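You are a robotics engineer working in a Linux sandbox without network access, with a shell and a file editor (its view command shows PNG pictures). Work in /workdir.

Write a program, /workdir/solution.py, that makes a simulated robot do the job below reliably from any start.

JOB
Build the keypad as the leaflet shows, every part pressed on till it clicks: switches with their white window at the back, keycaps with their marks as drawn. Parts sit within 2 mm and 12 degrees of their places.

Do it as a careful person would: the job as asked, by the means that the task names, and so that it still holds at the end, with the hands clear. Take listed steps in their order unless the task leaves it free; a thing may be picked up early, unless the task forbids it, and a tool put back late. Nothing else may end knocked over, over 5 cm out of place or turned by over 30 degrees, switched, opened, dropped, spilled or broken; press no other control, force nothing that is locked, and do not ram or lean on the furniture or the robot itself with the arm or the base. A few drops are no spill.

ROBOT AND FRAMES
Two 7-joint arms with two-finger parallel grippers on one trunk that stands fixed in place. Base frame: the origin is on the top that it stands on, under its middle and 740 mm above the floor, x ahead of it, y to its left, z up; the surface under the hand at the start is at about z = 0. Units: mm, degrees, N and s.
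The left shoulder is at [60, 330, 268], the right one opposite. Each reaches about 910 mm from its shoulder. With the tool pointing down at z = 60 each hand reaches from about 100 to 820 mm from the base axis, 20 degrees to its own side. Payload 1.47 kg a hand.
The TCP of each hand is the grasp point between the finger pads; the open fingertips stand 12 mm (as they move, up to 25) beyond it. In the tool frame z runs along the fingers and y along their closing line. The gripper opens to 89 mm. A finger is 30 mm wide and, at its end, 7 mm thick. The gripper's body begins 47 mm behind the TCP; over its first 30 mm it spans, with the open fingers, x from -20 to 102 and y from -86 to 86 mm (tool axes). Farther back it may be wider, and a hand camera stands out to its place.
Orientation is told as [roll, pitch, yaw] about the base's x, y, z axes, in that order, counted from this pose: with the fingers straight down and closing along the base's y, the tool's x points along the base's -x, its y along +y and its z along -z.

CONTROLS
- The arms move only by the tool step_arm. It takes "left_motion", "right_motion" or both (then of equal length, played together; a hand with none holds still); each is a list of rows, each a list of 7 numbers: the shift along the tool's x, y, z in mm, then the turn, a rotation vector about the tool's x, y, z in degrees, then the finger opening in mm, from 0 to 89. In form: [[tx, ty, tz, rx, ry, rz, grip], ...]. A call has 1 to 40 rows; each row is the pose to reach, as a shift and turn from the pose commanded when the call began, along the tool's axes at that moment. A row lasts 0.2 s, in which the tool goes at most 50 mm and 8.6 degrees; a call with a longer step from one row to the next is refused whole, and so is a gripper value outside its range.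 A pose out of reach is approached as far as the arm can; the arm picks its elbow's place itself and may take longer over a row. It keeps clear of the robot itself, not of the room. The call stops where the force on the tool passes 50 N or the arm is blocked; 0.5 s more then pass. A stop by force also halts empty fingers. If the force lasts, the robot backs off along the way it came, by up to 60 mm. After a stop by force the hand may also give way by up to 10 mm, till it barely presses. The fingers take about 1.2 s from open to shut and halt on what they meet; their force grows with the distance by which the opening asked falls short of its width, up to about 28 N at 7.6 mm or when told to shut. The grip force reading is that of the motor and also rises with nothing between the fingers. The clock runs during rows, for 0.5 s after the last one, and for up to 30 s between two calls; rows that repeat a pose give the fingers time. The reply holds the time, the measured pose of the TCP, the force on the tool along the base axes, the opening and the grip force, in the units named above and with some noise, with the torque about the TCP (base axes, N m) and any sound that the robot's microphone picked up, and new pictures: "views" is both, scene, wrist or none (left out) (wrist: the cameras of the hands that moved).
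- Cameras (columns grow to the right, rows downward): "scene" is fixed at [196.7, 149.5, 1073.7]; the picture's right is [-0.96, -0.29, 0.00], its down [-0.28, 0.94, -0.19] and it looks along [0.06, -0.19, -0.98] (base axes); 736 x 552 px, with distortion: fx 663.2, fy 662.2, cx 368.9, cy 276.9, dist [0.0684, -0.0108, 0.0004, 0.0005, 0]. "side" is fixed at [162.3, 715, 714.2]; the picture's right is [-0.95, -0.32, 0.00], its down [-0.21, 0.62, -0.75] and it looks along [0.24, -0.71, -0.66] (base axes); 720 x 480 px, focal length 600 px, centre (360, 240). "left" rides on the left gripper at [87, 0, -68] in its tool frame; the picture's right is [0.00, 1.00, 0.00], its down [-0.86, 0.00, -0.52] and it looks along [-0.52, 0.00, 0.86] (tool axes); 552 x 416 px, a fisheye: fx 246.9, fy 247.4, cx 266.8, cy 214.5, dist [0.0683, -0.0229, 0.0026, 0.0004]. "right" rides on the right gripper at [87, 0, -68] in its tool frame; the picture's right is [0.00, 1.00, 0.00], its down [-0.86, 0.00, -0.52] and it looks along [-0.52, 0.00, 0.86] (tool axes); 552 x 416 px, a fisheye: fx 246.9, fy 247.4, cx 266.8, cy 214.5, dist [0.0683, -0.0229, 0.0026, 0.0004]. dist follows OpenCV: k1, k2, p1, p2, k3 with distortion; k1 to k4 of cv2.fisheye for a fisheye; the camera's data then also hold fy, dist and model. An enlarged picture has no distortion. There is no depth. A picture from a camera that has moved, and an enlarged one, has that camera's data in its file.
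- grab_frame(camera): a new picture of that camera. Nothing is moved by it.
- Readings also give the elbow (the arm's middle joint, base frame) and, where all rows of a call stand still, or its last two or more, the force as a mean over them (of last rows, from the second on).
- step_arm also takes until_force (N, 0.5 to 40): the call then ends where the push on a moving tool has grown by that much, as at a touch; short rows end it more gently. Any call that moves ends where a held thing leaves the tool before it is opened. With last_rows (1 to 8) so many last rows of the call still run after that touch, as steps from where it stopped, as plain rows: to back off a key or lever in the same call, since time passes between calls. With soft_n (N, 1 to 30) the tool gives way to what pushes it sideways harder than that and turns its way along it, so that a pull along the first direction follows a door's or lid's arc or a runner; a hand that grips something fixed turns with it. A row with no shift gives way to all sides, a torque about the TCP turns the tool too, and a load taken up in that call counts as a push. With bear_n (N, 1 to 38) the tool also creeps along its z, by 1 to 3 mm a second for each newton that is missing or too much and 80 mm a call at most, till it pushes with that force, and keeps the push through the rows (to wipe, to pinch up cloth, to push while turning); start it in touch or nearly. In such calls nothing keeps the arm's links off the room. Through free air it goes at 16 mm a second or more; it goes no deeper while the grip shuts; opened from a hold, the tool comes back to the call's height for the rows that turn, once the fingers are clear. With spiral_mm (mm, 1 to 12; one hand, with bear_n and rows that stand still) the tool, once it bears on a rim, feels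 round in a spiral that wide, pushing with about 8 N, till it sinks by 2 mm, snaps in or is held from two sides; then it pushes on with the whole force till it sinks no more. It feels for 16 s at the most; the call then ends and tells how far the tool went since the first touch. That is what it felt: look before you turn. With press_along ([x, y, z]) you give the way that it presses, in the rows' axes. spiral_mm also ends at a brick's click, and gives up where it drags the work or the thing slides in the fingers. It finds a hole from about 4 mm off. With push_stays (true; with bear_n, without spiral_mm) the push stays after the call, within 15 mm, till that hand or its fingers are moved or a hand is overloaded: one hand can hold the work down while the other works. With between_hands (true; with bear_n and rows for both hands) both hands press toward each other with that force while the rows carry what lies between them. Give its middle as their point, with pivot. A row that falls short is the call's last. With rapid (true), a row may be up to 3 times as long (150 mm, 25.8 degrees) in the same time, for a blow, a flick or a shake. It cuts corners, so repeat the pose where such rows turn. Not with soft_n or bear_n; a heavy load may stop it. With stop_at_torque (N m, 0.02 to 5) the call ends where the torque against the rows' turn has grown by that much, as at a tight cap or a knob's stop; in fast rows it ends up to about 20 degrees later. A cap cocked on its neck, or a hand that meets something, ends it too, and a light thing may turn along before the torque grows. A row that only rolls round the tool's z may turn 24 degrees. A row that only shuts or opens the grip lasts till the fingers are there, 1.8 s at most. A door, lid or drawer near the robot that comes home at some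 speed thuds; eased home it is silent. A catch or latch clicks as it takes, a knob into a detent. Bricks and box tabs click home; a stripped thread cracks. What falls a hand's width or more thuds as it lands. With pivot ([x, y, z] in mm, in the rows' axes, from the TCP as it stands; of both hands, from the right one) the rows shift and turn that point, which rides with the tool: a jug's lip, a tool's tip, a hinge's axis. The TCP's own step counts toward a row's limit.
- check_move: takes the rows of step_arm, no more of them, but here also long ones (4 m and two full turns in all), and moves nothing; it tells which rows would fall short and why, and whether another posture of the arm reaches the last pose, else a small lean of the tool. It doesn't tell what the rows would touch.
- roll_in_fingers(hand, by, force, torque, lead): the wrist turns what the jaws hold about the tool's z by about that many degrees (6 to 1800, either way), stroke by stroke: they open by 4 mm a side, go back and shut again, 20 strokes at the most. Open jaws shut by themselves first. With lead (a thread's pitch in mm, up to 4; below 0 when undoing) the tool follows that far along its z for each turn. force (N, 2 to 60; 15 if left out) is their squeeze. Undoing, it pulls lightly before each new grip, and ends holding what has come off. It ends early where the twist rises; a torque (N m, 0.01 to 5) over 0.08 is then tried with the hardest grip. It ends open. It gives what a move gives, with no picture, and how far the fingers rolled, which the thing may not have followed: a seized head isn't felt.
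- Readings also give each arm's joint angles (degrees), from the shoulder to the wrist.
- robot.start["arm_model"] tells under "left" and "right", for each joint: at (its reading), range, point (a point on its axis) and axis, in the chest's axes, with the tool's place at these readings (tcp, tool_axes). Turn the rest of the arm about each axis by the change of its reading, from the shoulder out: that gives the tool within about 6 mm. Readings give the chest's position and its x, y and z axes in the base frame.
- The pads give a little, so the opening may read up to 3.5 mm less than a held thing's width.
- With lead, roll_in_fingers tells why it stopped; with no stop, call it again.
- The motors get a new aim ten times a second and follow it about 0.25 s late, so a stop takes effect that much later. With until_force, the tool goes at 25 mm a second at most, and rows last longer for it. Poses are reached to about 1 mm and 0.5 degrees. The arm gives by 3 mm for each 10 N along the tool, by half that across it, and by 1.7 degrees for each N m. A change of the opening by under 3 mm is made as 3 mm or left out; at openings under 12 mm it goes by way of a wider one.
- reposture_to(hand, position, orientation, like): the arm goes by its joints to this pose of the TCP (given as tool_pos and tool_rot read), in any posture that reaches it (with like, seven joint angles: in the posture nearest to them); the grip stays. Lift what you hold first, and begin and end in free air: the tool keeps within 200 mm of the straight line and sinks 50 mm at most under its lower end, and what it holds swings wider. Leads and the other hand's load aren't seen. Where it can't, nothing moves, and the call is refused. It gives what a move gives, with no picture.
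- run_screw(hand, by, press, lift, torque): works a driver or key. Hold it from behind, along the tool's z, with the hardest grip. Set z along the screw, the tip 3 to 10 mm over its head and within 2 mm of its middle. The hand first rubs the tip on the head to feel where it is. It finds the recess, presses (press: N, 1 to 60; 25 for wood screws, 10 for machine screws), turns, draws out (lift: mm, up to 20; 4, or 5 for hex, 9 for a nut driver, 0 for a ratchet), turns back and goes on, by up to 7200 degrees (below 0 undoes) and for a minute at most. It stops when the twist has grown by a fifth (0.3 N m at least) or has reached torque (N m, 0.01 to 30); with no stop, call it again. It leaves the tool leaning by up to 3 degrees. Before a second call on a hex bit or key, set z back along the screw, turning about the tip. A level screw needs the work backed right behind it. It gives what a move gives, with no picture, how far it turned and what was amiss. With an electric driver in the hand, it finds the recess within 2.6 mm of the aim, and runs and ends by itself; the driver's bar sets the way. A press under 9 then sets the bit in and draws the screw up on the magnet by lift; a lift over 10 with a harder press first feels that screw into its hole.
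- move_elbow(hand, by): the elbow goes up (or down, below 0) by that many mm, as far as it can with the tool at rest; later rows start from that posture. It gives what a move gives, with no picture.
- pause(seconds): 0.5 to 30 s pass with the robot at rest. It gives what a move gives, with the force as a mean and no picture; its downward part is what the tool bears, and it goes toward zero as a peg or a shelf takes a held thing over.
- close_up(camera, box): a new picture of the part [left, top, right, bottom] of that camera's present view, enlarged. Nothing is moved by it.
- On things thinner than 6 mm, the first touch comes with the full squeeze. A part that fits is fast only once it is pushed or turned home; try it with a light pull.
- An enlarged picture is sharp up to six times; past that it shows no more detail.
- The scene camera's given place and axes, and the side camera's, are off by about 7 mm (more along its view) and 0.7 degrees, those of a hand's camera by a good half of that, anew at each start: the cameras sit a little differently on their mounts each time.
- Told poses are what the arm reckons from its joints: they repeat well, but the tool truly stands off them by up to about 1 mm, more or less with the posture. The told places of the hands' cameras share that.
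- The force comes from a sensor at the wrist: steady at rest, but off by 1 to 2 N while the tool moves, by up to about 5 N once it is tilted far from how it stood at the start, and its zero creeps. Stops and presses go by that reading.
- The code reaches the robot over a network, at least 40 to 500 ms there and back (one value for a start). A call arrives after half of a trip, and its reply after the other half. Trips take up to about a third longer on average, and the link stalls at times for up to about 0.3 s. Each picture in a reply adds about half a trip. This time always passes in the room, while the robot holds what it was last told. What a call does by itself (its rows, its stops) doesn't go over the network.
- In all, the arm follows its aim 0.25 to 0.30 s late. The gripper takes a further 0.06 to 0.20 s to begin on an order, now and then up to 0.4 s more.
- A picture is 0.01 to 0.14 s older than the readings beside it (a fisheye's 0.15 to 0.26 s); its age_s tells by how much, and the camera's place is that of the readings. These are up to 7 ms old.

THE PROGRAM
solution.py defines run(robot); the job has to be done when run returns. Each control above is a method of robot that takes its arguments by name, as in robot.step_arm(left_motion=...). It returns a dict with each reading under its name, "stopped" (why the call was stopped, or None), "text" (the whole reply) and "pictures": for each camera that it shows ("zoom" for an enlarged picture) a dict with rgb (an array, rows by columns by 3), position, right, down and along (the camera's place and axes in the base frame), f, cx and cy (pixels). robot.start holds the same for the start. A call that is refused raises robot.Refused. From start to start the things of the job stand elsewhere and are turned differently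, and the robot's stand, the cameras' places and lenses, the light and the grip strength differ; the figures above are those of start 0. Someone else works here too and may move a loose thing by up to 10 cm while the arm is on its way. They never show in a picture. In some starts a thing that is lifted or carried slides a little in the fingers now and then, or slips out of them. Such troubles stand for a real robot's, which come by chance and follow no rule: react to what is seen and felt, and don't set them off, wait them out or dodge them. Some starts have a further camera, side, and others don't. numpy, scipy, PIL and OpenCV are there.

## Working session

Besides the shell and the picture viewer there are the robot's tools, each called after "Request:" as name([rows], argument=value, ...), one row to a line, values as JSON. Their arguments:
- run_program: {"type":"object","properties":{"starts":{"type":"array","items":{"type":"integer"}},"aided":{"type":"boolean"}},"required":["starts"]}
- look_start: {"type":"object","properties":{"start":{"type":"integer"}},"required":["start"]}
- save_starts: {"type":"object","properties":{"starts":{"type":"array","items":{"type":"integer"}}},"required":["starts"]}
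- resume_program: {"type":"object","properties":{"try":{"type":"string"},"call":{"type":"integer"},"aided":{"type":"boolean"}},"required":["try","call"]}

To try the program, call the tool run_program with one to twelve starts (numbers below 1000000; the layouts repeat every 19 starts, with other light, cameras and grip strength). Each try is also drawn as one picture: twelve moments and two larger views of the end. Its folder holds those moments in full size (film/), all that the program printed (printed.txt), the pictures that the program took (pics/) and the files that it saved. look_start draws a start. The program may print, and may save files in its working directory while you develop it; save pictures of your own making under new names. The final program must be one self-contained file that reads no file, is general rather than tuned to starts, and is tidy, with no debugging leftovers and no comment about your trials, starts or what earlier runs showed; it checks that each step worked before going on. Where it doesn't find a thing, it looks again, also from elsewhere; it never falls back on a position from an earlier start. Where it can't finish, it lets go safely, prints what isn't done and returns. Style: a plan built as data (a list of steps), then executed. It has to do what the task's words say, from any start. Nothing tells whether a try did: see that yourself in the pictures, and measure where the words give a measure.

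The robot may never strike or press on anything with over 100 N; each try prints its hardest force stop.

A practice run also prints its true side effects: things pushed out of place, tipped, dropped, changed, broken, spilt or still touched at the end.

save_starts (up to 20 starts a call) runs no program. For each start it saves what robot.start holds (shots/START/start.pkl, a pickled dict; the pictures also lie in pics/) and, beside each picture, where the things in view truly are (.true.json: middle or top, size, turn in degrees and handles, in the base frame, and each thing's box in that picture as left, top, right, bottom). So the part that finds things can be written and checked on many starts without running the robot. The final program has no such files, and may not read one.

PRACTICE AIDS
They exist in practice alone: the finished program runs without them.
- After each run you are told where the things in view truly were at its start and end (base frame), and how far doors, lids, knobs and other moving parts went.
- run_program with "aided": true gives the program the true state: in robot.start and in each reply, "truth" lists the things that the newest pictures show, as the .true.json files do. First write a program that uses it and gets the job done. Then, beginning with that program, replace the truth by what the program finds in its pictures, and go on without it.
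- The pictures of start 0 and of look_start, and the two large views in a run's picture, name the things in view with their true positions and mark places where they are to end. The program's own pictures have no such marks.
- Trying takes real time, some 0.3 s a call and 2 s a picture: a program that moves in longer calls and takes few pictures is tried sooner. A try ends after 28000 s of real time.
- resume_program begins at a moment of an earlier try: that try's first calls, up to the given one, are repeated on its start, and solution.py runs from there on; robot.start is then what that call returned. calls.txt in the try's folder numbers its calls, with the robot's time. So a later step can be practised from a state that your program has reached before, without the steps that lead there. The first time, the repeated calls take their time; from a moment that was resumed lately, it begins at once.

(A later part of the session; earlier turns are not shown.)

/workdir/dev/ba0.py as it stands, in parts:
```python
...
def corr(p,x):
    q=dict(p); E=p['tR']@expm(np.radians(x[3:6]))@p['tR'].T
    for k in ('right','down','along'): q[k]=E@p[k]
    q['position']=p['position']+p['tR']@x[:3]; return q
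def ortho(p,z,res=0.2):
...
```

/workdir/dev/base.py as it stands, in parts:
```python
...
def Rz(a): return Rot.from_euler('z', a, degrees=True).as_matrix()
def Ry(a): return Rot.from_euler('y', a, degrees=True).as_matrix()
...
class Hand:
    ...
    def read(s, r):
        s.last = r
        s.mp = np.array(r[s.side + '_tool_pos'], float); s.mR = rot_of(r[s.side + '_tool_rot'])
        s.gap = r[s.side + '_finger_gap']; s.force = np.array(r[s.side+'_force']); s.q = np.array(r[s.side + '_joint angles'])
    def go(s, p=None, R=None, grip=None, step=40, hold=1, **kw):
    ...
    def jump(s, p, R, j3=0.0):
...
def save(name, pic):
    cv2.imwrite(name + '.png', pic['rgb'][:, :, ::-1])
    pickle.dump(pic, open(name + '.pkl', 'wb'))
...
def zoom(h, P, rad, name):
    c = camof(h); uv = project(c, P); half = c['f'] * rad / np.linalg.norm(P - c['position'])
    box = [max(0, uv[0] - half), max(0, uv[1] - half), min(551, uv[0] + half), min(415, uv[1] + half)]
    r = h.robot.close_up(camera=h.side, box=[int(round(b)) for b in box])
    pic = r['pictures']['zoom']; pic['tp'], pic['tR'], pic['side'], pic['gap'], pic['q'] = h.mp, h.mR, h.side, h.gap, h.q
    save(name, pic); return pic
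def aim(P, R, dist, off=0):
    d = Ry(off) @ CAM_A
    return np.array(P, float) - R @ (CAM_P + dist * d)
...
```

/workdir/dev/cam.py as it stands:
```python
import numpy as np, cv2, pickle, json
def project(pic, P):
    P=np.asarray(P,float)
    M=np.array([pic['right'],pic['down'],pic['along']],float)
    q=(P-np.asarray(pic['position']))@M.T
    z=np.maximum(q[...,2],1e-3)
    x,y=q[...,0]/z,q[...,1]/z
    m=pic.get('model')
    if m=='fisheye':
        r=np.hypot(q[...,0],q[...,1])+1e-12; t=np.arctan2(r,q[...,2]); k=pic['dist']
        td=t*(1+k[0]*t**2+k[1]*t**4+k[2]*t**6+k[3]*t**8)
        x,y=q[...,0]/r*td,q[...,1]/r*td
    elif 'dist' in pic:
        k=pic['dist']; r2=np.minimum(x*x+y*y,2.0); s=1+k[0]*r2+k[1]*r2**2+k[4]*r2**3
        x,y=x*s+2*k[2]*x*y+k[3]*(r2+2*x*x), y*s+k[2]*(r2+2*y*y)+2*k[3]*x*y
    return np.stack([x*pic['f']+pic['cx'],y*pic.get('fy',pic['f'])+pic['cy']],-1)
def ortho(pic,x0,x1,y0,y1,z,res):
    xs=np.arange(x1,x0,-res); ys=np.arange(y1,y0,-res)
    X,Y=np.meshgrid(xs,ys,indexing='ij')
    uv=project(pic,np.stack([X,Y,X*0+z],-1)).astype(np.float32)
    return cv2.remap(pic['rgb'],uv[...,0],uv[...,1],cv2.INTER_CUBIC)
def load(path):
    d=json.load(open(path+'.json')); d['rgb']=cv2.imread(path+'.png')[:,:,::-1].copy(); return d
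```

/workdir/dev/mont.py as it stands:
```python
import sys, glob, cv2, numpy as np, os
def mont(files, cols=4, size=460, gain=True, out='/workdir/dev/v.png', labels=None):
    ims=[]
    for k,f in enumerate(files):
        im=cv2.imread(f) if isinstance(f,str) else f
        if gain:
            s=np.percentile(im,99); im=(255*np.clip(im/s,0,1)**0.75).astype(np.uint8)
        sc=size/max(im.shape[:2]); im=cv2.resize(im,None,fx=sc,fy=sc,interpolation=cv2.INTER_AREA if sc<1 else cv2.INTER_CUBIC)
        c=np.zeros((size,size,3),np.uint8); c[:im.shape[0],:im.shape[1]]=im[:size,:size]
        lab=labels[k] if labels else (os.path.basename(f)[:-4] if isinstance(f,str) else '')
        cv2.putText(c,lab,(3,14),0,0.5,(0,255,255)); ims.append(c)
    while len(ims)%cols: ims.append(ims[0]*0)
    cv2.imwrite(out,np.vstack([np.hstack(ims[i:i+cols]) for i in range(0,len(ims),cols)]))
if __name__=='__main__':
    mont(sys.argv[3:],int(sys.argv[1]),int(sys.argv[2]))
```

View /workdir/dev/v.png

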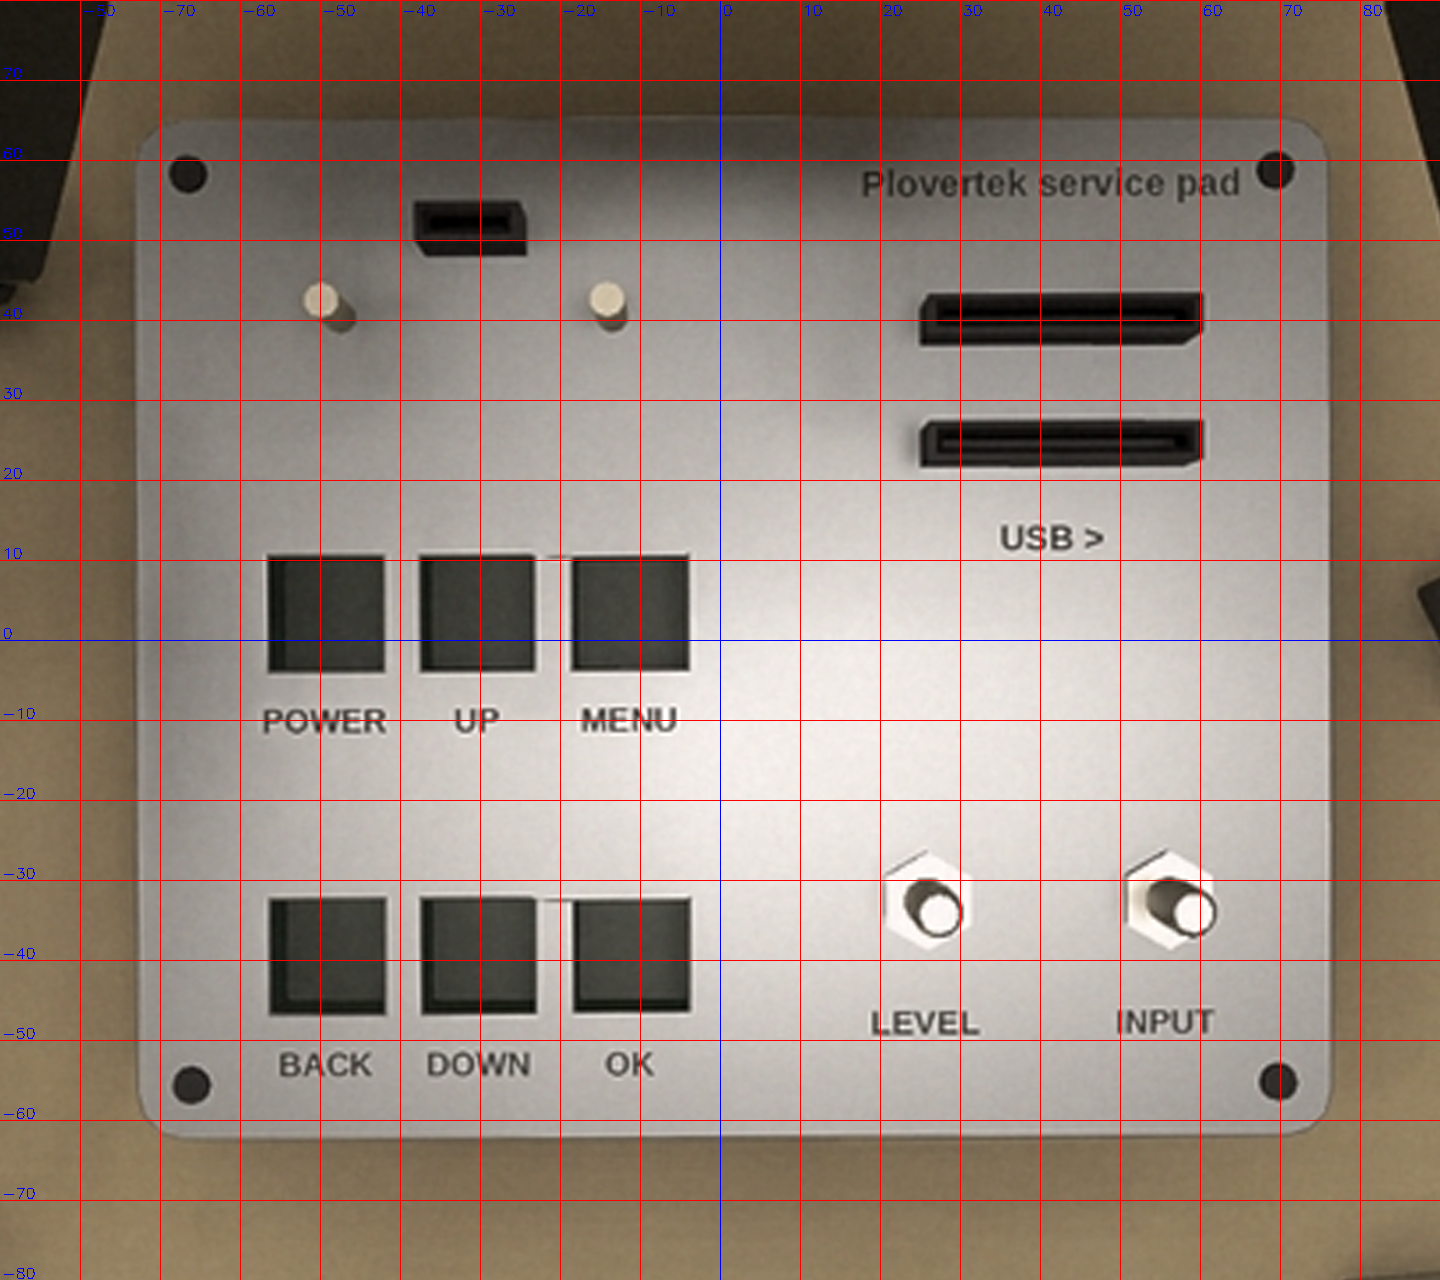

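```bash
mkdir -p /workdir/src; cd /workdir/src; cat > s1_geometry.py <<'EOF'
import itertools
import math

import cv2
import numpy as np
from scipy import ndimage
from scipy.spatial.transform import Rotation

# ----------------------------------------------------------------------------------------------
# Poses: 4 x 4 matrices, in mm
# ----------------------------------------------------------------------------------------------

X, Y, Z = np.eye(3)
DOWN = np.diag([-1.0, 1.0, -1.0])  # the tool's axes at roll, pitch and yaw 0


def unit(v):
    return v / (np.linalg.norm(v, axis=-1, keepdims=True) + 1e-12)


def turn(axis, degrees=1.0):
    """Rotation matrix of the rotation vector axis * degrees."""
    return cv2.Rodrigues(np.radians(degrees) * np.asarray(axis, float))[0]


def turn_of(R):
    """Rotation vector of a matrix, in degrees."""
    return Rotation.from_matrix(R).as_rotvec(degrees=True)


def pose(R=np.eye(3), p=(0, 0, 0)):
    T = np.eye(4)
    T[:3, :3], T[:3, 3] = R, p
    return T


def flat_pose(x, y, z, yaw=0.0):
    return pose(turn(Z, yaw), (x, y, z))


def inv(T):
    return pose(T[:3, :3].T, -T[:3, :3].T @ T[:3, 3])


def apply(T, points):
    return np.asarray(points, float) @ T[:3, :3].T + T[:3, 3]


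def shifted(T, by):
    return pose(T[:3, :3], T[:3, 3] + by)


def twisted(T, twist):
    """T shifted by twist[:3] and turned by twist[3:] degrees, along its own axes."""
    return T @ pose(turn(twist[3:]), twist[:3])


def twist_between(A, B):
    D = inv(A) @ B
    return np.r_[D[:3, 3], turn_of(D[:3, :3])]


def apart(A, B):
    """Distance and angle between two poses."""
    cos = (np.trace(A[:3, :3].T @ B[:3, :3]) - 1) / 2
    return np.linalg.norm(A[:3, 3] - B[:3, 3]), math.degrees(math.acos(np.clip(cos, -1, 1)))


def yaw_of(T):
    return math.degrees(math.atan2(T[1, 0], T[0, 0]))


def tilt_of(T):
    return math.degrees(math.acos(np.clip(T[2, 2], -1, 1)))
EOF
cat > s2_shape.py <<'EOF'
from s1_geometry import *

# ----------------------------------------------------------------------------------------------
# Shapes: convex solids and flat prints on them
# ----------------------------------------------------------------------------------------------


def rect(w, d, z, r=0.0, at=(0, 0), steps=4):
    """Outline of a rectangle at height z, its corners rounded by r."""
    points = []
    for k, (sx, sy) in enumerate([(1, 1), (-1, 1), (-1, -1), (1, -1)]):
        for a in np.radians(90 * k + np.linspace(0, 90, steps if r else 1)):
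            points.append([at[0] + sx * (w / 2 - r) + r * math.cos(a),
                           at[1] + sy * (d / 2 - r) + r * math.sin(a), z])
    return np.array(points)


def circle(r, z, at=(0, 0), n=16, phase=0.0):
    a = np.radians(phase + np.arange(n) * 360 / n)
    return np.c_[at[0] + r * np.cos(a), at[1] + r * np.sin(a), np.full(n, z)]


def outline(z, *points):
    return np.c_[np.array(points, float), np.full(len(points), z)]


def face_normal(polygon):
    centred = polygon - polygon.mean(0)
    return unit(np.cross(centred, np.roll(centred, -1, 0)).sum(0))


class Solid:
    """A convex body through a stack of outlines, from the bottom up."""

    def __init__(self, colour, *rings):
        self.colour, self.rings = colour, np.array(rings)
        n = self.rings.shape[1]
        self.faces = [np.array([low[i], low[(i + 1) % n], high[(i + 1) % n], high[i]])
                      for low, high in zip(rings, rings[1:]) for i in range(n)]
        self.faces += [rings[0][::-1], rings[-1]]
        self.normals = np.array([face_normal(f) for f in self.faces])
        self.offsets = np.array([f[0] @ m for f, m in zip(self.faces, self.normals)])
        self.corners = self.rings.reshape(-1, 3)

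    def edges(self):
        """Each edge's ends and the normals of the two faces that meet there."""
        k, n = self.rings.shape[:2]
        side = self.normals[:-2].reshape(k - 1, n, 3)
        for j, i in itertools.product(range(k), range(n)):
            below = side[j - 1, i] if j else self.normals[-2]
            above = side[j, i] if j < k - 1 else self.normals[-1]
            yield self.rings[j, i], self.rings[j, (i + 1) % n], below, above
            if j < k - 1:
                yield self.rings[j, i], self.rings[j + 1, i], side[j, i - 1], side[j, i]

    def hides(self, points, rays, skin=0.06):
        """Which of the rays from these points pass through the body."""
        room = self.offsets - skin - points @ self.normals.T
        rate = rays @ self.normals.T
        rate[np.abs(rate) < 1e-9] = 1e-9
        t = room / rate
        enter = np.where(rate < 0, t, 0.0).max(1)
        return np.where(rate > 0, t, np.inf).min(1) > np.maximum(enter, 0.0)


def block(colour, w, d, z0, z1, r=0.0, at=(0, 0)):
    return Solid(colour, rect(w, d, z0, r, at), rect(w, d, z1, r, at))


class Print:
    """A flat patch on a face; sign is +1 where it is lighter than the face and -1 where darker."""

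    def __init__(self, colour, polygon, sign=0):
        self.colour, self.polygon, self.sign = colour, polygon, sign
        self.normal = face_normal(polygon)

    def edges(self):
        for a, b in zip(self.polygon, np.roll(self.polygon, -1, 0)):
            yield a, b, self.normal, self.normal


class Shape:
    """A thing's looks, sampled along its edges. Details are small solids that hide nothing."""

    def __init__(self, solids, prints=(), details=(), spacing=0.8):
        self.solids, self.prints, self.details = list(solids), list(prints), list(details)
        self.corners = np.vstack([s.corners for s in self.solids + self.details])
        self.centre = (self.corners.min(0) + self.corners.max(0)) / 2
        self.radius = np.linalg.norm(self.corners - self.centre, axis=1).max()
        rows = []
        for item in self.solids + self.details + self.prints:
            printed = isinstance(item, Print)
            for a, b, n1, n2 in item.edges():
                length = np.linalg.norm(b - a)
                count = max(1, round(length / spacing))
                crease = printed or n1 @ n2 < 0.8
                for t in (np.arange(count) + 0.5) / count:
                    rows.append(np.r_[a + t * (b - a), (b - a) / length, n1, n2, length / count,
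                                      crease, item.sign if printed else 0])
        rows = np.array(rows)
        self.points, self.along, self.normal1, self.normal2 = np.hsplit(rows[:, :12], 4)
        self.length, self.crease, self.sign = rows[:, 12], rows[:, 13] > 0, rows[:, 14]

    def hides(self, points, eye):
        """Which points are hidden from the eye, all in the shape's own frame."""
        hidden = np.zeros(len(points), bool)
        rays = unit(eye - points)
        for solid in self.solids:
            hidden |= solid.hides(points, rays)
        return hidden

    def edges_seen_from(self, eye):
        """Indices of the edge samples that show from there: outlines and sharp creases."""
        rays = unit(eye - self.points)
        front1, front2 = (rays * self.normal1).sum(1), (rays * self.normal2).sum(1)
        showing = ((front1 > 0) != (front2 > 0)) | (self.crease & (np.minimum(front1, front2) > 0.15))
        index = np.flatnonzero(showing & (np.abs((rays * self.along).sum(1)) < 0.95))
        return index[~self.hides(self.points[index], eye)]
EOF
cat > s4_view.py <<'EOF'
from s2_shape import *

# ----------------------------------------------------------------------------------------------
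# Pictures, and fitting a shape's edges to them
# ----------------------------------------------------------------------------------------------


def camera_pose(picture):
    axes = np.array([picture["right"], picture["down"], picture["along"]], float).T
    return pose(Rotation.from_matrix(axes).as_matrix(), picture["position"])


class View:
    """An enlarged picture of a hand's camera. The lens holds that camera's calibration."""

    def __init__(self, picture, lens, blockers=()):
        self.rgb, self.f = picture["rgb"], picture["f"]
        self.middle = np.array([picture["cx"], picture["cy"]]) - 0.5
        self.told, self.lens = camera_pose(picture), lens
        self.blockers = list(blockers)  # (shape, pose) of what may stand in the way
        self.floor = 0.12 * np.percentile(self.rgb[::4, ::4], 90) + 4
        self.blurred = {}

    @property
    def camera(self):
        return self.told @ self.lens.correction

    def pixels(self, points):
        q = apply(inv(self.camera), points)
        return q[..., :2] / np.maximum(q[..., 2:], 1.0) * self.f + self.middle

    def rays(self, pixels):
        flat = (np.asarray(pixels, float) - self.middle) / self.f
        return np.concatenate([flat, np.ones_like(flat[..., :1])], -1) @ self.camera[:3, :3].T

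    def on_level(self, pixels, z):
        """Where the rays through these pixels meet the level z."""
        rays, eye = self.rays(pixels), self.camera[:3, 3]
        return eye + rays * ((z - eye[2]) / np.minimum(rays[..., 2:], -1e-3))

    def inside(self, pixels, margin=0):
        size = np.array(self.rgb.shape[1::-1]) - 1
        return ((pixels >= margin) & (pixels <= size - margin)).all(-1)

    def clear(self, points):
        """Which of these points no blocker hides."""
        free = np.ones(len(points), bool)
        for shape, T in self.blockers:
            back = inv(T)
            free &= ~shape.hides(apply(back, points), apply(back, self.camera[:3, 3]))
        return free

    def logarithm(self, blur):
        """The picture's logarithm, blurred by about that many pixels."""
        blur = round(max(1.0, blur) * 2) / 2
        if blur not in self.blurred:
            smooth = cv2.GaussianBlur(self.rgb.astype(np.float32), (0, 0), blur)
            self.blurred[blur] = np.log(smooth + np.float32(self.floor))
        return self.blurred[blur], blur


def sample(image, pixels):
    pixels = pixels.astype(np.float32)
    return cv2.remap(image, pixels[..., 0], pixels[..., 1], cv2.INTER_LINEAR, borderMode=cv2.BORDER_REPLICATE)


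def edges_showing(view, shape, T):
    index = shape.edges_seen_from(apply(inv(T), view.camera[:3, 3]))
    index = index[view.inside(view.pixels(apply(T, shape.points[index])), 6)]
    return index[view.clear(apply(T, shape.points[index]))]


def match_edges(view, shape, T, index, reach):
    """Looks for an edge of the picture within about reach mm of each edge sample.

    Gives, in the camera's frame, the normal of the plane through each edge found, its strength
    from 0 to 1 and how far off the sample it lies (mm)."""
    if not len(index):
        return np.zeros((0, 3)), np.zeros(0), np.zeros(0)
    local = inv(view.camera) @ T
    q, along = apply(local, shape.points[index]), shape.along[index] @ local[:3, :3].T
    flat = q[:, :2] / q[:, 2:]
    tangent = unit(along[:, :2] - flat * along[:, 2:])
    normal = np.c_[tangent[:, 1], -tangent[:, 0]]
    scale = view.f / np.median(q[:, 2])
    image, blur = view.logarithm(max(0.12, reach / 5) * scale)
    step = 0.7 * blur
    count = math.ceil(max(2.2 * reach * scale / step, 2)) + 2
    offsets = np.arange(-count, count + 1) * step
    line = (flat * view.f + view.middle)[:, None] + offsets[:, None] * normal[:, None]
    aside = 1.5 * blur * tangent[:, None]
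    profile = (sample(image, line - aside) + sample(image, line) + sample(image, line + aside)) / 3
    change = profile[:, 2:] - profile[:, :-2]
    slope = np.sqrt((change ** 2).mean(2))
    slope[change.sum(2) * shape.sign[index, None] < 0] = 0
    left, mid, right = slope[:, :-2], slope[:, 1:-1], slope[:, 2:]
    strength = np.where((mid >= left) & (mid > right), mid ** 2 / (mid ** 2 + 0.035 ** 2), 0)
    offsets = offsets[2:-2]
    best = (strength * mid ** 0.3 * np.exp(-0.5 * (offsets / (reach * scale)) ** 2)).argmax(1)
    pick = np.arange(len(index)), best
    bend = np.minimum(left[pick] - 2 * mid[pick] + right[pick], -1e-9)
    found = offsets[best] + step * np.clip(0.5 * (left[pick] - right[pick]) / bend, -0.5, 0.5)
    planes = unit(np.c_[normal, -(flat * normal).sum(1) - found / view.f])
    return planes, strength[pick], (planes * q).sum(1)


def edge_equations(view, shape, T, index, reach):
    """Weighted misfits of the edges, and how they change with a twist of the thing and of the camera."""
    planes, strength, off = match_edges(view, shape, T, index, reach)
    weight = np.sqrt(strength * shape.length[index]) / (1 + (off / (0.8 * reach)) ** 2)
    local = inv(view.camera) @ T
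    points, own = shape.points[index], planes @ local[:3, :3]
    by_thing = np.c_[own, np.radians(np.cross(points, own))]
    by_camera = -np.c_[planes, np.radians(np.cross(apply(local, points), planes))]
    return weight * off, weight[:, None] * by_thing, weight[:, None] * by_camera


def fit_pose(views, shape, T, reaches=(1.2, 0.9, 0.6, 0.4, 0.3, 0.2, 0.2), prior=None, spread=None):
    """Moves the shape until its edges lie on those of the views.

    With a prior, each of the six coordinates is also drawn toward it, as firmly as spread says."""
    for k, reach in enumerate(reaches):
        if k % 3 == 0:
            showing = [edges_showing(view, shape, T) for view in views]
        normal, pull = np.diag([0.5, 0.5, 0.5, 0.01, 0.01, 0.01]), np.zeros(6)
        for view, index in zip(views, showing):
            off, by_thing, _ = edge_equations(view, shape, T, index, reach)
            normal, pull = normal + by_thing.T @ by_thing, pull - by_thing.T @ off
        if prior is not None:
            firmness = (0.4 / np.asarray(spread, float)) ** 2
            normal, pull = normal + np.diag(firmness), pull + firmness * twist_between(T, prior)
        T = twisted(T, np.linalg.solve(normal, pull))
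    return T


def edge_support(views, shape, T, reach=0.3):
    """The share of the shape's visible edge length that the views bear out."""
    found = expected = 0.0
    for view in views:
        index = edges_showing(view, shape, T)
        _, strength, off = match_edges(view, shape, T, index, reach)
        found += (shape.length[index] * strength * np.exp(-0.5 * (off / reach) ** 2)).sum()
        expected += shape.length[index].sum()
    return found / (expected + 10)
EOF
cd ../dev; cat > mdl.py <<'EOF'
import sys, glob, pickle; sys.path.insert(0,'/workdir/src')
from s4_view import *
from mont import mont
np.set_printoptions(suppress=True, linewidth=200, precision=2)
class Lens: correction=np.eye(4)
def load(pat, lens):
    out=[]
    for f in sorted(glob.glob(pat)):
        p=pickle.load(open(f,'rb')); v=View(p,lens); v.name=f.split('/')[-1][:-4]; v.pic=p; out.append(v)
    return out
def overlay(v, shape, T, crop=True, k=2):
    im=v.rgb[:,:,::-1]; s=np.percentile(im,99); im=(255*np.clip(im/s,0,1)**0.6).astype(np.uint8)
    im=cv2.resize(im,None,fx=k,fy=k,interpolation=cv2.INTER_CUBIC)
    idx=edges_showing(v,shape,T); uv=(v.pixels(apply(T,shape.points[idx]))+.5)*k-.5
    for u in uv: cv2.circle(im,tuple((u*16).astype(int)),24,(0,255,0),-1,cv2.LINE_AA,4)
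    if crop and len(uv):
        a=np.maximum(uv.min(0)-30,0).astype(int); b=(uv.max(0)+30).astype(int); im=im[a[1]:b[1],a[0]:b[0]]
    return im
def show(views,shape,Ts,cols=3,size=520):
    if not isinstance(Ts,list): Ts=[Ts]*len(views)
    mont([overlay(v,shape,T) for v,T in zip(views,Ts)],cols,size,False,labels=[getattr(v,'name','') for v in views])
def points_like(ref_counts, shape):
    rows=[]
    for item in shape.solids+shape.details+shape.prints:
        for a,b,_,_ in item.edges(): rows.append((a,b))
    return np.vstack([a+((np.arange(c)+.5)/c)[:,None]*(b-a) for (a,b),c in zip(rows,ref_counts)])
def counts(shape,spacing):
    return [max(1,round(np.linalg.norm(b-a)/spacing)) for item in shape.solids+shape.details+shape.prints for a,b,_,_ in item.edges()]
def learn(build, par, free, groups, reaches, spacing=0.8, lens=None, jitter=0.15, damp=1.0):
    """groups: list of [views, T]. Fits dims, poses, per-view offsets and optionally the lens."""
    for reach in reaches:
        sh=build(par); c=counts(sh,spacing); dP=[]
        for k in free:
            q=dict(par); q[k]+=0.02; dP.append((points_like(c,build(q))-sh.points)/0.02)
        dP=np.array(dP).reshape(len(free),-1,3) if free else np.zeros((0,len(sh.points),3))
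        nv=sum(len(g[0]) for g in groups); n=len(free)+6*len(groups)+6+6*nv
        H=np.zeros((n,n)); b=np.zeros(n); iv=0; o0=len(free)+6*len(groups)
        for gi,(views,T) in enumerate(groups):
            for v in views:
                idx=edges_showing(v,sh,T); off,jt,jc=edge_equations(v,sh,T,idx,reach)
                J=np.zeros((len(idx),n)); J[:,:len(free)]=np.einsum('kni,ni->nk',dP[:,idx],jt[:,:3])
                J[:,len(free)+6*gi:len(free)+6*gi+6]=jt
                if lens: J[:,o0:o0+6]=jc
                s=slice(o0+6+6*iv,o0+12+6*iv); J[:,s]=jc
                if not hasattr(v,'told0'): v.told0=v.told.copy()
                w=(0.3/np.array([jitter]*3+[jitter/5]*3))**2
                H[s,s]+=np.diag(w); b[s]+=w*twist_between(v.told,v.told0)
                H+=J.T@J; b-=J.T@off; iv+=1
        H+=np.diag([damp]*len(free)+[.05,.05,.05,.001,.001,.001]*(len(groups)+1)+[0]*(6*nv))
        d=np.linalg.solve(H,b); iv=0
        for k,x in zip(free,d): par[k]+=x
        for gi,g in enumerate(groups):
            g[1]=twisted(g[1],d[len(free)+6*gi:len(free)+6*gi+6])
            for v in g[0]: v.told=twisted(v.told,d[o0+6+6*iv:o0+12+6*iv]); iv+=1
        if lens: lens.correction=twisted(lens.correction,d[o0:o0+6])
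    sh=build(par)
    print({k:round(float(par[k]),2) for k in par})
    for views,T in groups: print(' pose',T[:3,3],round(yaw_of(T),2),round(tilt_of(T),2),'support',round(edge_support(views,sh,T),3))
    return sh
EOF
cat > fit_case.py <<'EOF'
from mdl import *
L=Lens(); R='../runs/007_start36/'
V=sum([load(R+n+'_*.pkl',L) for n in ('case','holes','disp','ctl','shaft')],[])
x=np.load('he_left36.npy'); v=V[0]; M=inv(pose(v.pic['tR'],v.pic['tp']))@v.told
L.correction=inv(M)@pose(turn(x[3:6])@M[:3,:3],M[:3,3]+x[:3])
par=dict(W=150,D=128,r=6,H=21,hx=-31.9,hp=19.05,hy1=1.7,hy2=-41.1,hs=14.6,sx=68,sy=57,sr=2.3,sz=0.3,cx=40,cy=30,cp=7.62,cw=33.4,cd=4.6,ch=8,
 dx=-32,dy=49,dw=12.6,dd=4.6,dh=8,mw=2,md=2,px=17,py=39,pr=2,ph=10.5,k1=24,k2=54,ky=-34,kr=3,kh=13,kc=2.2,kz=12,nr=6,nh=2)
def build(p):
    p=type('P',(),p)
    S=[block('m',p.W,p.D,-p.H,0,p.r)]+[block('k',p.cw,p.cd,0,p.ch,at=(p.cx,p.cy+s*p.cp)) for s in (-1,1)]+[block('k',p.dw,p.dd,0,p.dh,at=(p.dx,p.dy))]
    S+=[Solid('w',circle(p.pr,0,(p.dx+s*p.px,p.py),10),circle(p.pr,p.ph,(p.dx+s*p.px,p.py),10)) for s in (-1,1)]
    for k in (p.k1,p.k2):
        S+=[Solid('m',circle(p.kr,0,(k,p.ky)),circle(p.kr,p.kz,(k,p.ky)),circle(p.kc,p.kh,(k,p.ky))),Solid('m',circle(p.nr,0,(k,p.ky),6,30),circle(p.nr,p.nh,(k,p.ky),6,30))]
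    P=[Print('k',rect(p.hs,p.hs,0,at=(p.hx+i*p.hp,y)),-1) for i in (-1,0,1) for y in (p.hy1,p.hy2)]
    P+=[Print('k',circle(p.sr,p.sz,(a*p.sx,b*p.sy),12),-1) for a in (-1,1) for b in (-1,1)]
    P+=[Print('k',rect(p.cw-p.mw,p.cd-p.md,p.ch,at=(p.cx,p.cy+s*p.cp))) for s in (-1,1)]+[Print('k',rect(p.dw-p.mw,p.dd-p.md,p.dh,at=(p.dx,p.dy)))]
    return Shape(S,P,spacing=1.5)
G=[[V,flat_pose(359.6,-41.6,29.7,-89.8)]]
free=[k for k in par if k not in ('hp','hx','hy1','sx')]
learn(build,par,[],G,(1.,.6),1.5,L)
sh=learn(build,par,[k for k in par if k not in ('hp',)],G,(1.2,1,.8,.6,.5,.4,.3,.3,.2,.2,.2),1.5,L)
print(twist_between(np.eye(4),L.correction)); np.save('corrL36.npy',L.correction)
print(np.array([twist_between(v.told0,v.told) for v in V]).std(0))
show([v for v in V if v.name in('case_90_0_0','disp_90_0_0','ctl_90_0_0','shaft_90_0_0','disp_0_0_0','ctl_0_0_31')],sh,G[0][1])
EOF
time python3 fit_case.py
```

```text
{'W': 150.0, 'D': 128.0, 'r': 6.0, 'H': 21.0, 'hx': -31.9, 'hp': 19.05, 'hy1': 1.7, 'hy2': -41.1, 'hs': 14.6, 'sx': 68.0, 'sy': 57.0, 'sr': 2.3, 'sz': 0.3, 'cx': 40.0, 'cy': 30.0, 'cp': 7.62, 'cw': 33.4, 'cd': 4.6, 'ch': 8.0, 'dx': -32.0, 'dy': 49.0, 'dw': 12.6, 'dd': 4.6, 'dh': 8.0, 'mw': 2.0, 'md': 2.0, 'px': 17.0, 'py': 39.0, 'pr': 2.0, 'ph': 10.5, 'k1': 24.0, 'k2': 54.0, 'ky': -34.0, 'kr': 3.0, 'kh': 13.0, 'kc': 2.2, 'kz': 12.0, 'nr': 6.0, 'nh': 2.0}
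 pose [359.49 -41.85  29.6 ] -89.79 0.19 support 0.712
{'W': 149.45, 'D': 127.3, 'r': 6.02, 'H': 19.95, 'hx': -31.91, 'hp': 19.05, 'hy1': 2.02, 'hy2': -40.89, 'hs': 14.21, 'sx': 67.95, 'sy': 56.96, 'sr': 2.27, 'sz': 0.38, 'cx': 39.99, 'cy': 30.01, 'cp': 7.63, 'cw': 32.8, 'cd': 4.39, 'ch': 8.91, 'dx': -31.94, 'dy': 49.03, 'dw': 12.56, 'dd': 4.39, 'dh': 8.79, 'mw': 1.86, 'md': 1.3, 'px': 17.01, 'py': 39.04, 'pr': 2.02, 'ph': 11.22, 'k1': 24.04, 'k2': 54.03, 'ky': -33.98, 'kr': 3.0, 'kh': 13.1, 'kc': 2.23, 'kz': 12.3, 'nr': 6.02, 'nh': 2.32}
 pose [359.41 -41.84  29.64] -89.74 0.11 support 0.8
[ 2.8   1.93 -5.52  0.03  0.26 -0.66]
[0.09 0.12 0.09 0.01 0.01 0.01]
real	0m19.057s
user	0m21.879s
sys	0m0.465s
```

View /workdir/dev/v.png

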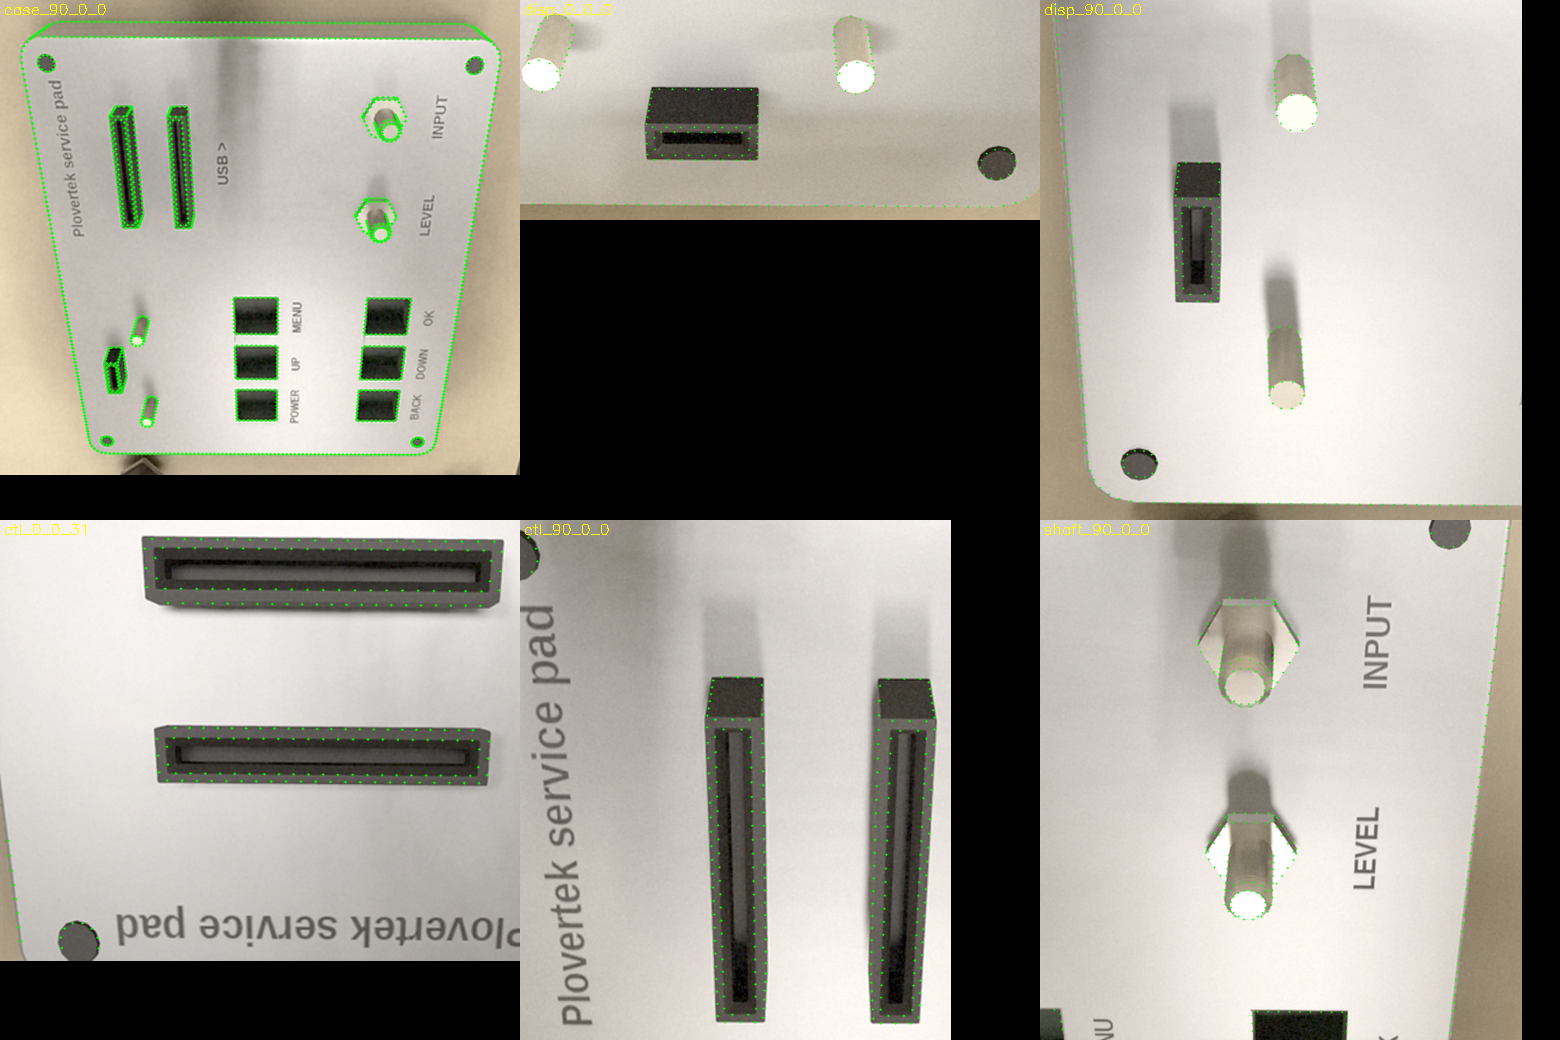

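```bash
cd /workdir; python3 - <<'EOF'
s=open('src/s4_view.py').read()
s=s.replace('''    def logarithm(self, blur):
        """The picture's logarithm, blurred by about that many pixels."""
        blur = round(max(1.0, blur) * 2) / 2
        if blur not in self.blurred:
            smooth = cv2.GaussianBlur(self.rgb.astype(np.float32), (0, 0), blur)
            self.blurred[blur] = np.log(smooth + np.float32(self.floor))
''','''    def smoothed(self, blur):
        """The picture blurred by about that many pixels."""
        blur = round(max(1.0, blur) * 2) / 2
        if blur not in self.blurred:
            self.blurred[blur] = cv2.GaussianBlur(self.rgb.astype(np.float32), (0, 0), blur)
''').replace("view.logarithm(","view.smoothed(")
s=s.replace('''    strength = np.where((mid >= left) & (mid > right), mid ** 2 / (mid ** 2 + 0.035 ** 2), 0)
    offsets = offsets[2:-2]
    best = (strength * mid ** 0.3 *''','''    contrast = mid / (profile[:, 2:-2].mean(2) + view.floor)
    strength = np.where((mid >= left) & (mid > right), contrast ** 2 / (contrast ** 2 + 0.035 ** 2), 0)
    offsets = offsets[2:-2]
    best = (strength * contrast ** 0.3 *''')
open('src/s4_view.py','w').write(s)
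EOF
cd dev; python3 fit_case.py | tail -4; python3 - <<'EOF'
from cam import *
from mont import mont
out=[];labs=[]
for i in range(19):
    d=pickle.load(open(f'../shots/{i}/start.pkl','rb')); P=d.get('pictures',d)
    T=[t for c in ('left','scene','side','right') for t in json.load(open(f'../shots/{i}/pics/000_{c}.true.json'))['things'] if t['name'] in ('blue keycap',)]
    o=ortho(P['left'],150,530,-200,450,14,1.0).astype(float)
    b=(o[...,2]+5)/(o[...,0]+o[...,1]+20)*2; b[o.sum(2)<30]=0; b*= (o[...,1]>o[...,0])
    b=cv2.GaussianBlur(b,(0,0),3); v,u=np.unravel_index(b.argmax(),b.shape); x,y=530-v,450-u
    out.append(ortho(P['left'],x-50,x+50,y-50,y+50,14,0.4)[:,:,::-1]); labs.append(f'{i}: {x},{y}')
mont(out,7,220,True,labels=labs)
EOF
```

```text
{'W': 149.32, 'D': 127.22, 'r': 5.91, 'H': 20.11, 'hx': -31.94, 'hp': 19.05, 'hy1': 1.99, 'hy2': -40.9, 'hs': 14.5, 'sx': 67.96, 'sy': 56.97, 'sr': 2.39, 'sz': 0.35, 'cx': 40.01, 'cy': 30.02, 'cp': 7.62, 'cw': 33.03, 'cd': 4.75, 'ch': 8.61, 'dx': -31.94, 'dy': 49.01, 'dw': 12.73, 'dd': 4.75, 'dh': 8.7, 'mw': 2.0, 'md': 1.64, 'px': 17.01, 'py': 39.03, 'pr': 2.01, 'ph': 11.24, 'k1': 24.03, 'k2': 54.03, 'ky': -33.98, 'kr': 3.05, 'kh': 13.1, 'kc': 2.17, 'kz': 12.08, 'nr': 6.02, 'nh': 2.32}
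 pose [359.41 -41.83  29.71] -89.74 0.12 support 0.814
[ 2.83  1.96 -5.58  0.04  0.25 -0.66]
[0.09 0.11 0.09 0.01 0.01 0.01]
```

View /workdir/dev/v.png

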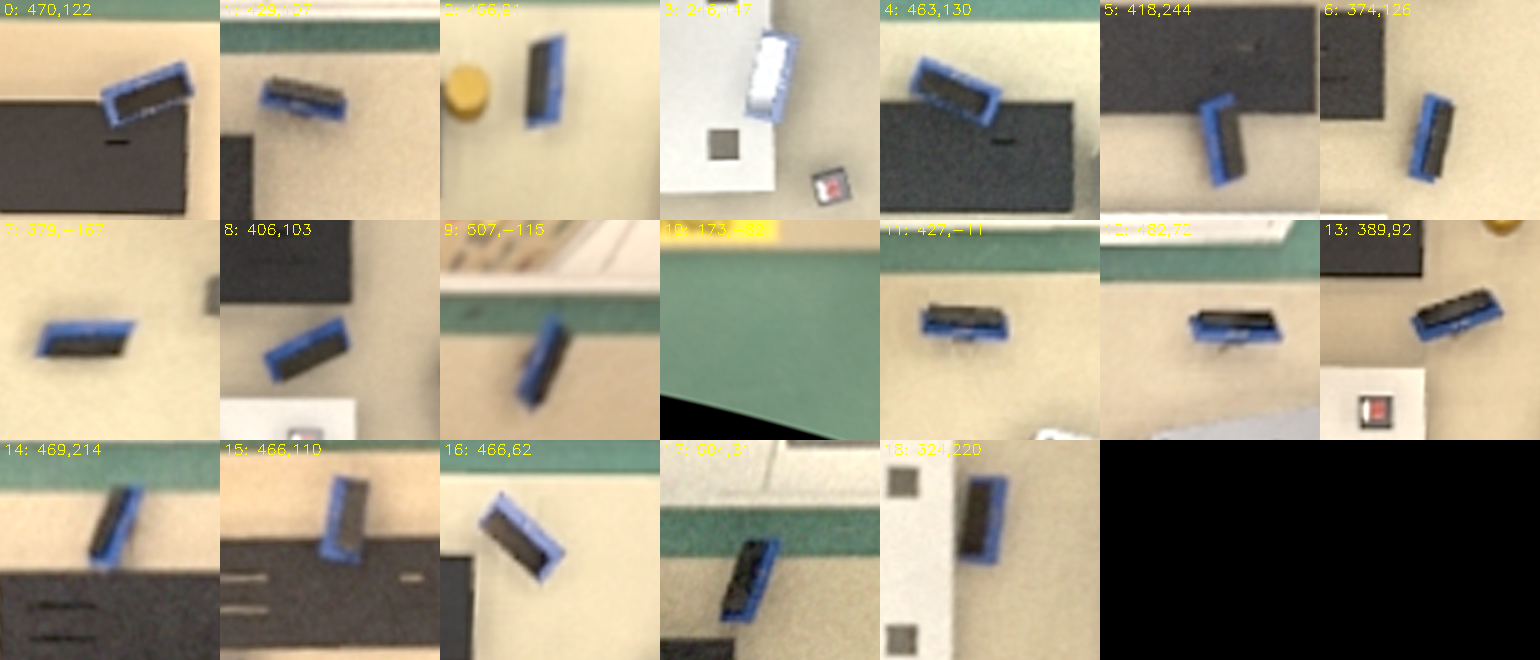

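```bash
cd /workdir; cat dev/base.py > solution.py; cat >> solution.py <<'EOF'
def run(robot):
    L, Rr = Hand(robot, 'left'), Hand(robot, 'right')
    T = robot.start['truth']
    pos = lambda n: [np.array(t['centre']) for t in T if t['name'] == n]
    Rr.jump([330, -400, 250], Rz(-90) @ DOWN)
    def views(h, name, P, rad, dist, yaws, tilts=(0,), off=0):
        for yaw in yaws:
            for tilt in tilts:
                R = Rz(yaw) @ DOWN @ Ry(tilt)
                p = aim(P, R, dist, off)
                if p[2] < 62: p = aim(P, R, dist + (62 - p[2]) * 1.2, off)
                if p[0] > 470: continue
                h.go([h.p[0], h.p[1], max(h.p[2], 130)])
                try: h.jump([p[0], p[1], max(p[2], 130)], R)
                except robot.Refused as e:
                    print(name, yaw, tilt, p.round(), e); continue
                h.go(p, hold=2)
                zoom(h, P, rad, f'{name}_{yaw}_{tilt}_{off}')
    c = pos('keypad case')[0]
    def all_views(h, name, P, rad):
        views(h, name, P, rad, 120, (0, 90, 180, -90), (0, -35))
        views(h, name, P, rad, 120, (90,), (0,), off=31)
    views(L, 'caseL', c, 90, 180, (0, 90, 180, -90), (0,))
    views(L, 'caseL', c, 90, 180, (0, 90), (25,))
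    seven = c[0] > 280 and c[0] < 320
    if seven: all_views(L, 'oled', np.array([375, -155, 15.]), 28)
    for k, t in enumerate(T):
        if t['tilt'] > 20 and t['centre'][1] > 0: all_views(L, t['name'].split()[0] + str(k), np.array(t['centre']), 26 if 'contr' in t['name'] else 18)
    L.go([L.p[0], L.p[1], 200]); L.jump([380, 330, 250], Rz(90) @ DOWN)
    if not seven:
        views(Rr, 'caseR', c, 90, 180, (0, 90, 180, -90), (0,))
        views(Rr, 'caseR', c, 90, 180, (0, -90), (25,))
        for k, t in enumerate(T):
            if t['tilt'] > 20 and t['centre'][1] < 0:
                P = np.array(t['centre']); n = t['name'].split()[0] + str(k)
                views(Rr, n, P, 18, 120, (0, 90, 180, -90), (0,)); views(Rr, n, P, 18, 120, (90, 180), (-35,))
        views(Rr, 'red', pos('red keycap')[0], 18, 120, (90, 180), (0, 30))
EOF
```

```text
(no output)
```

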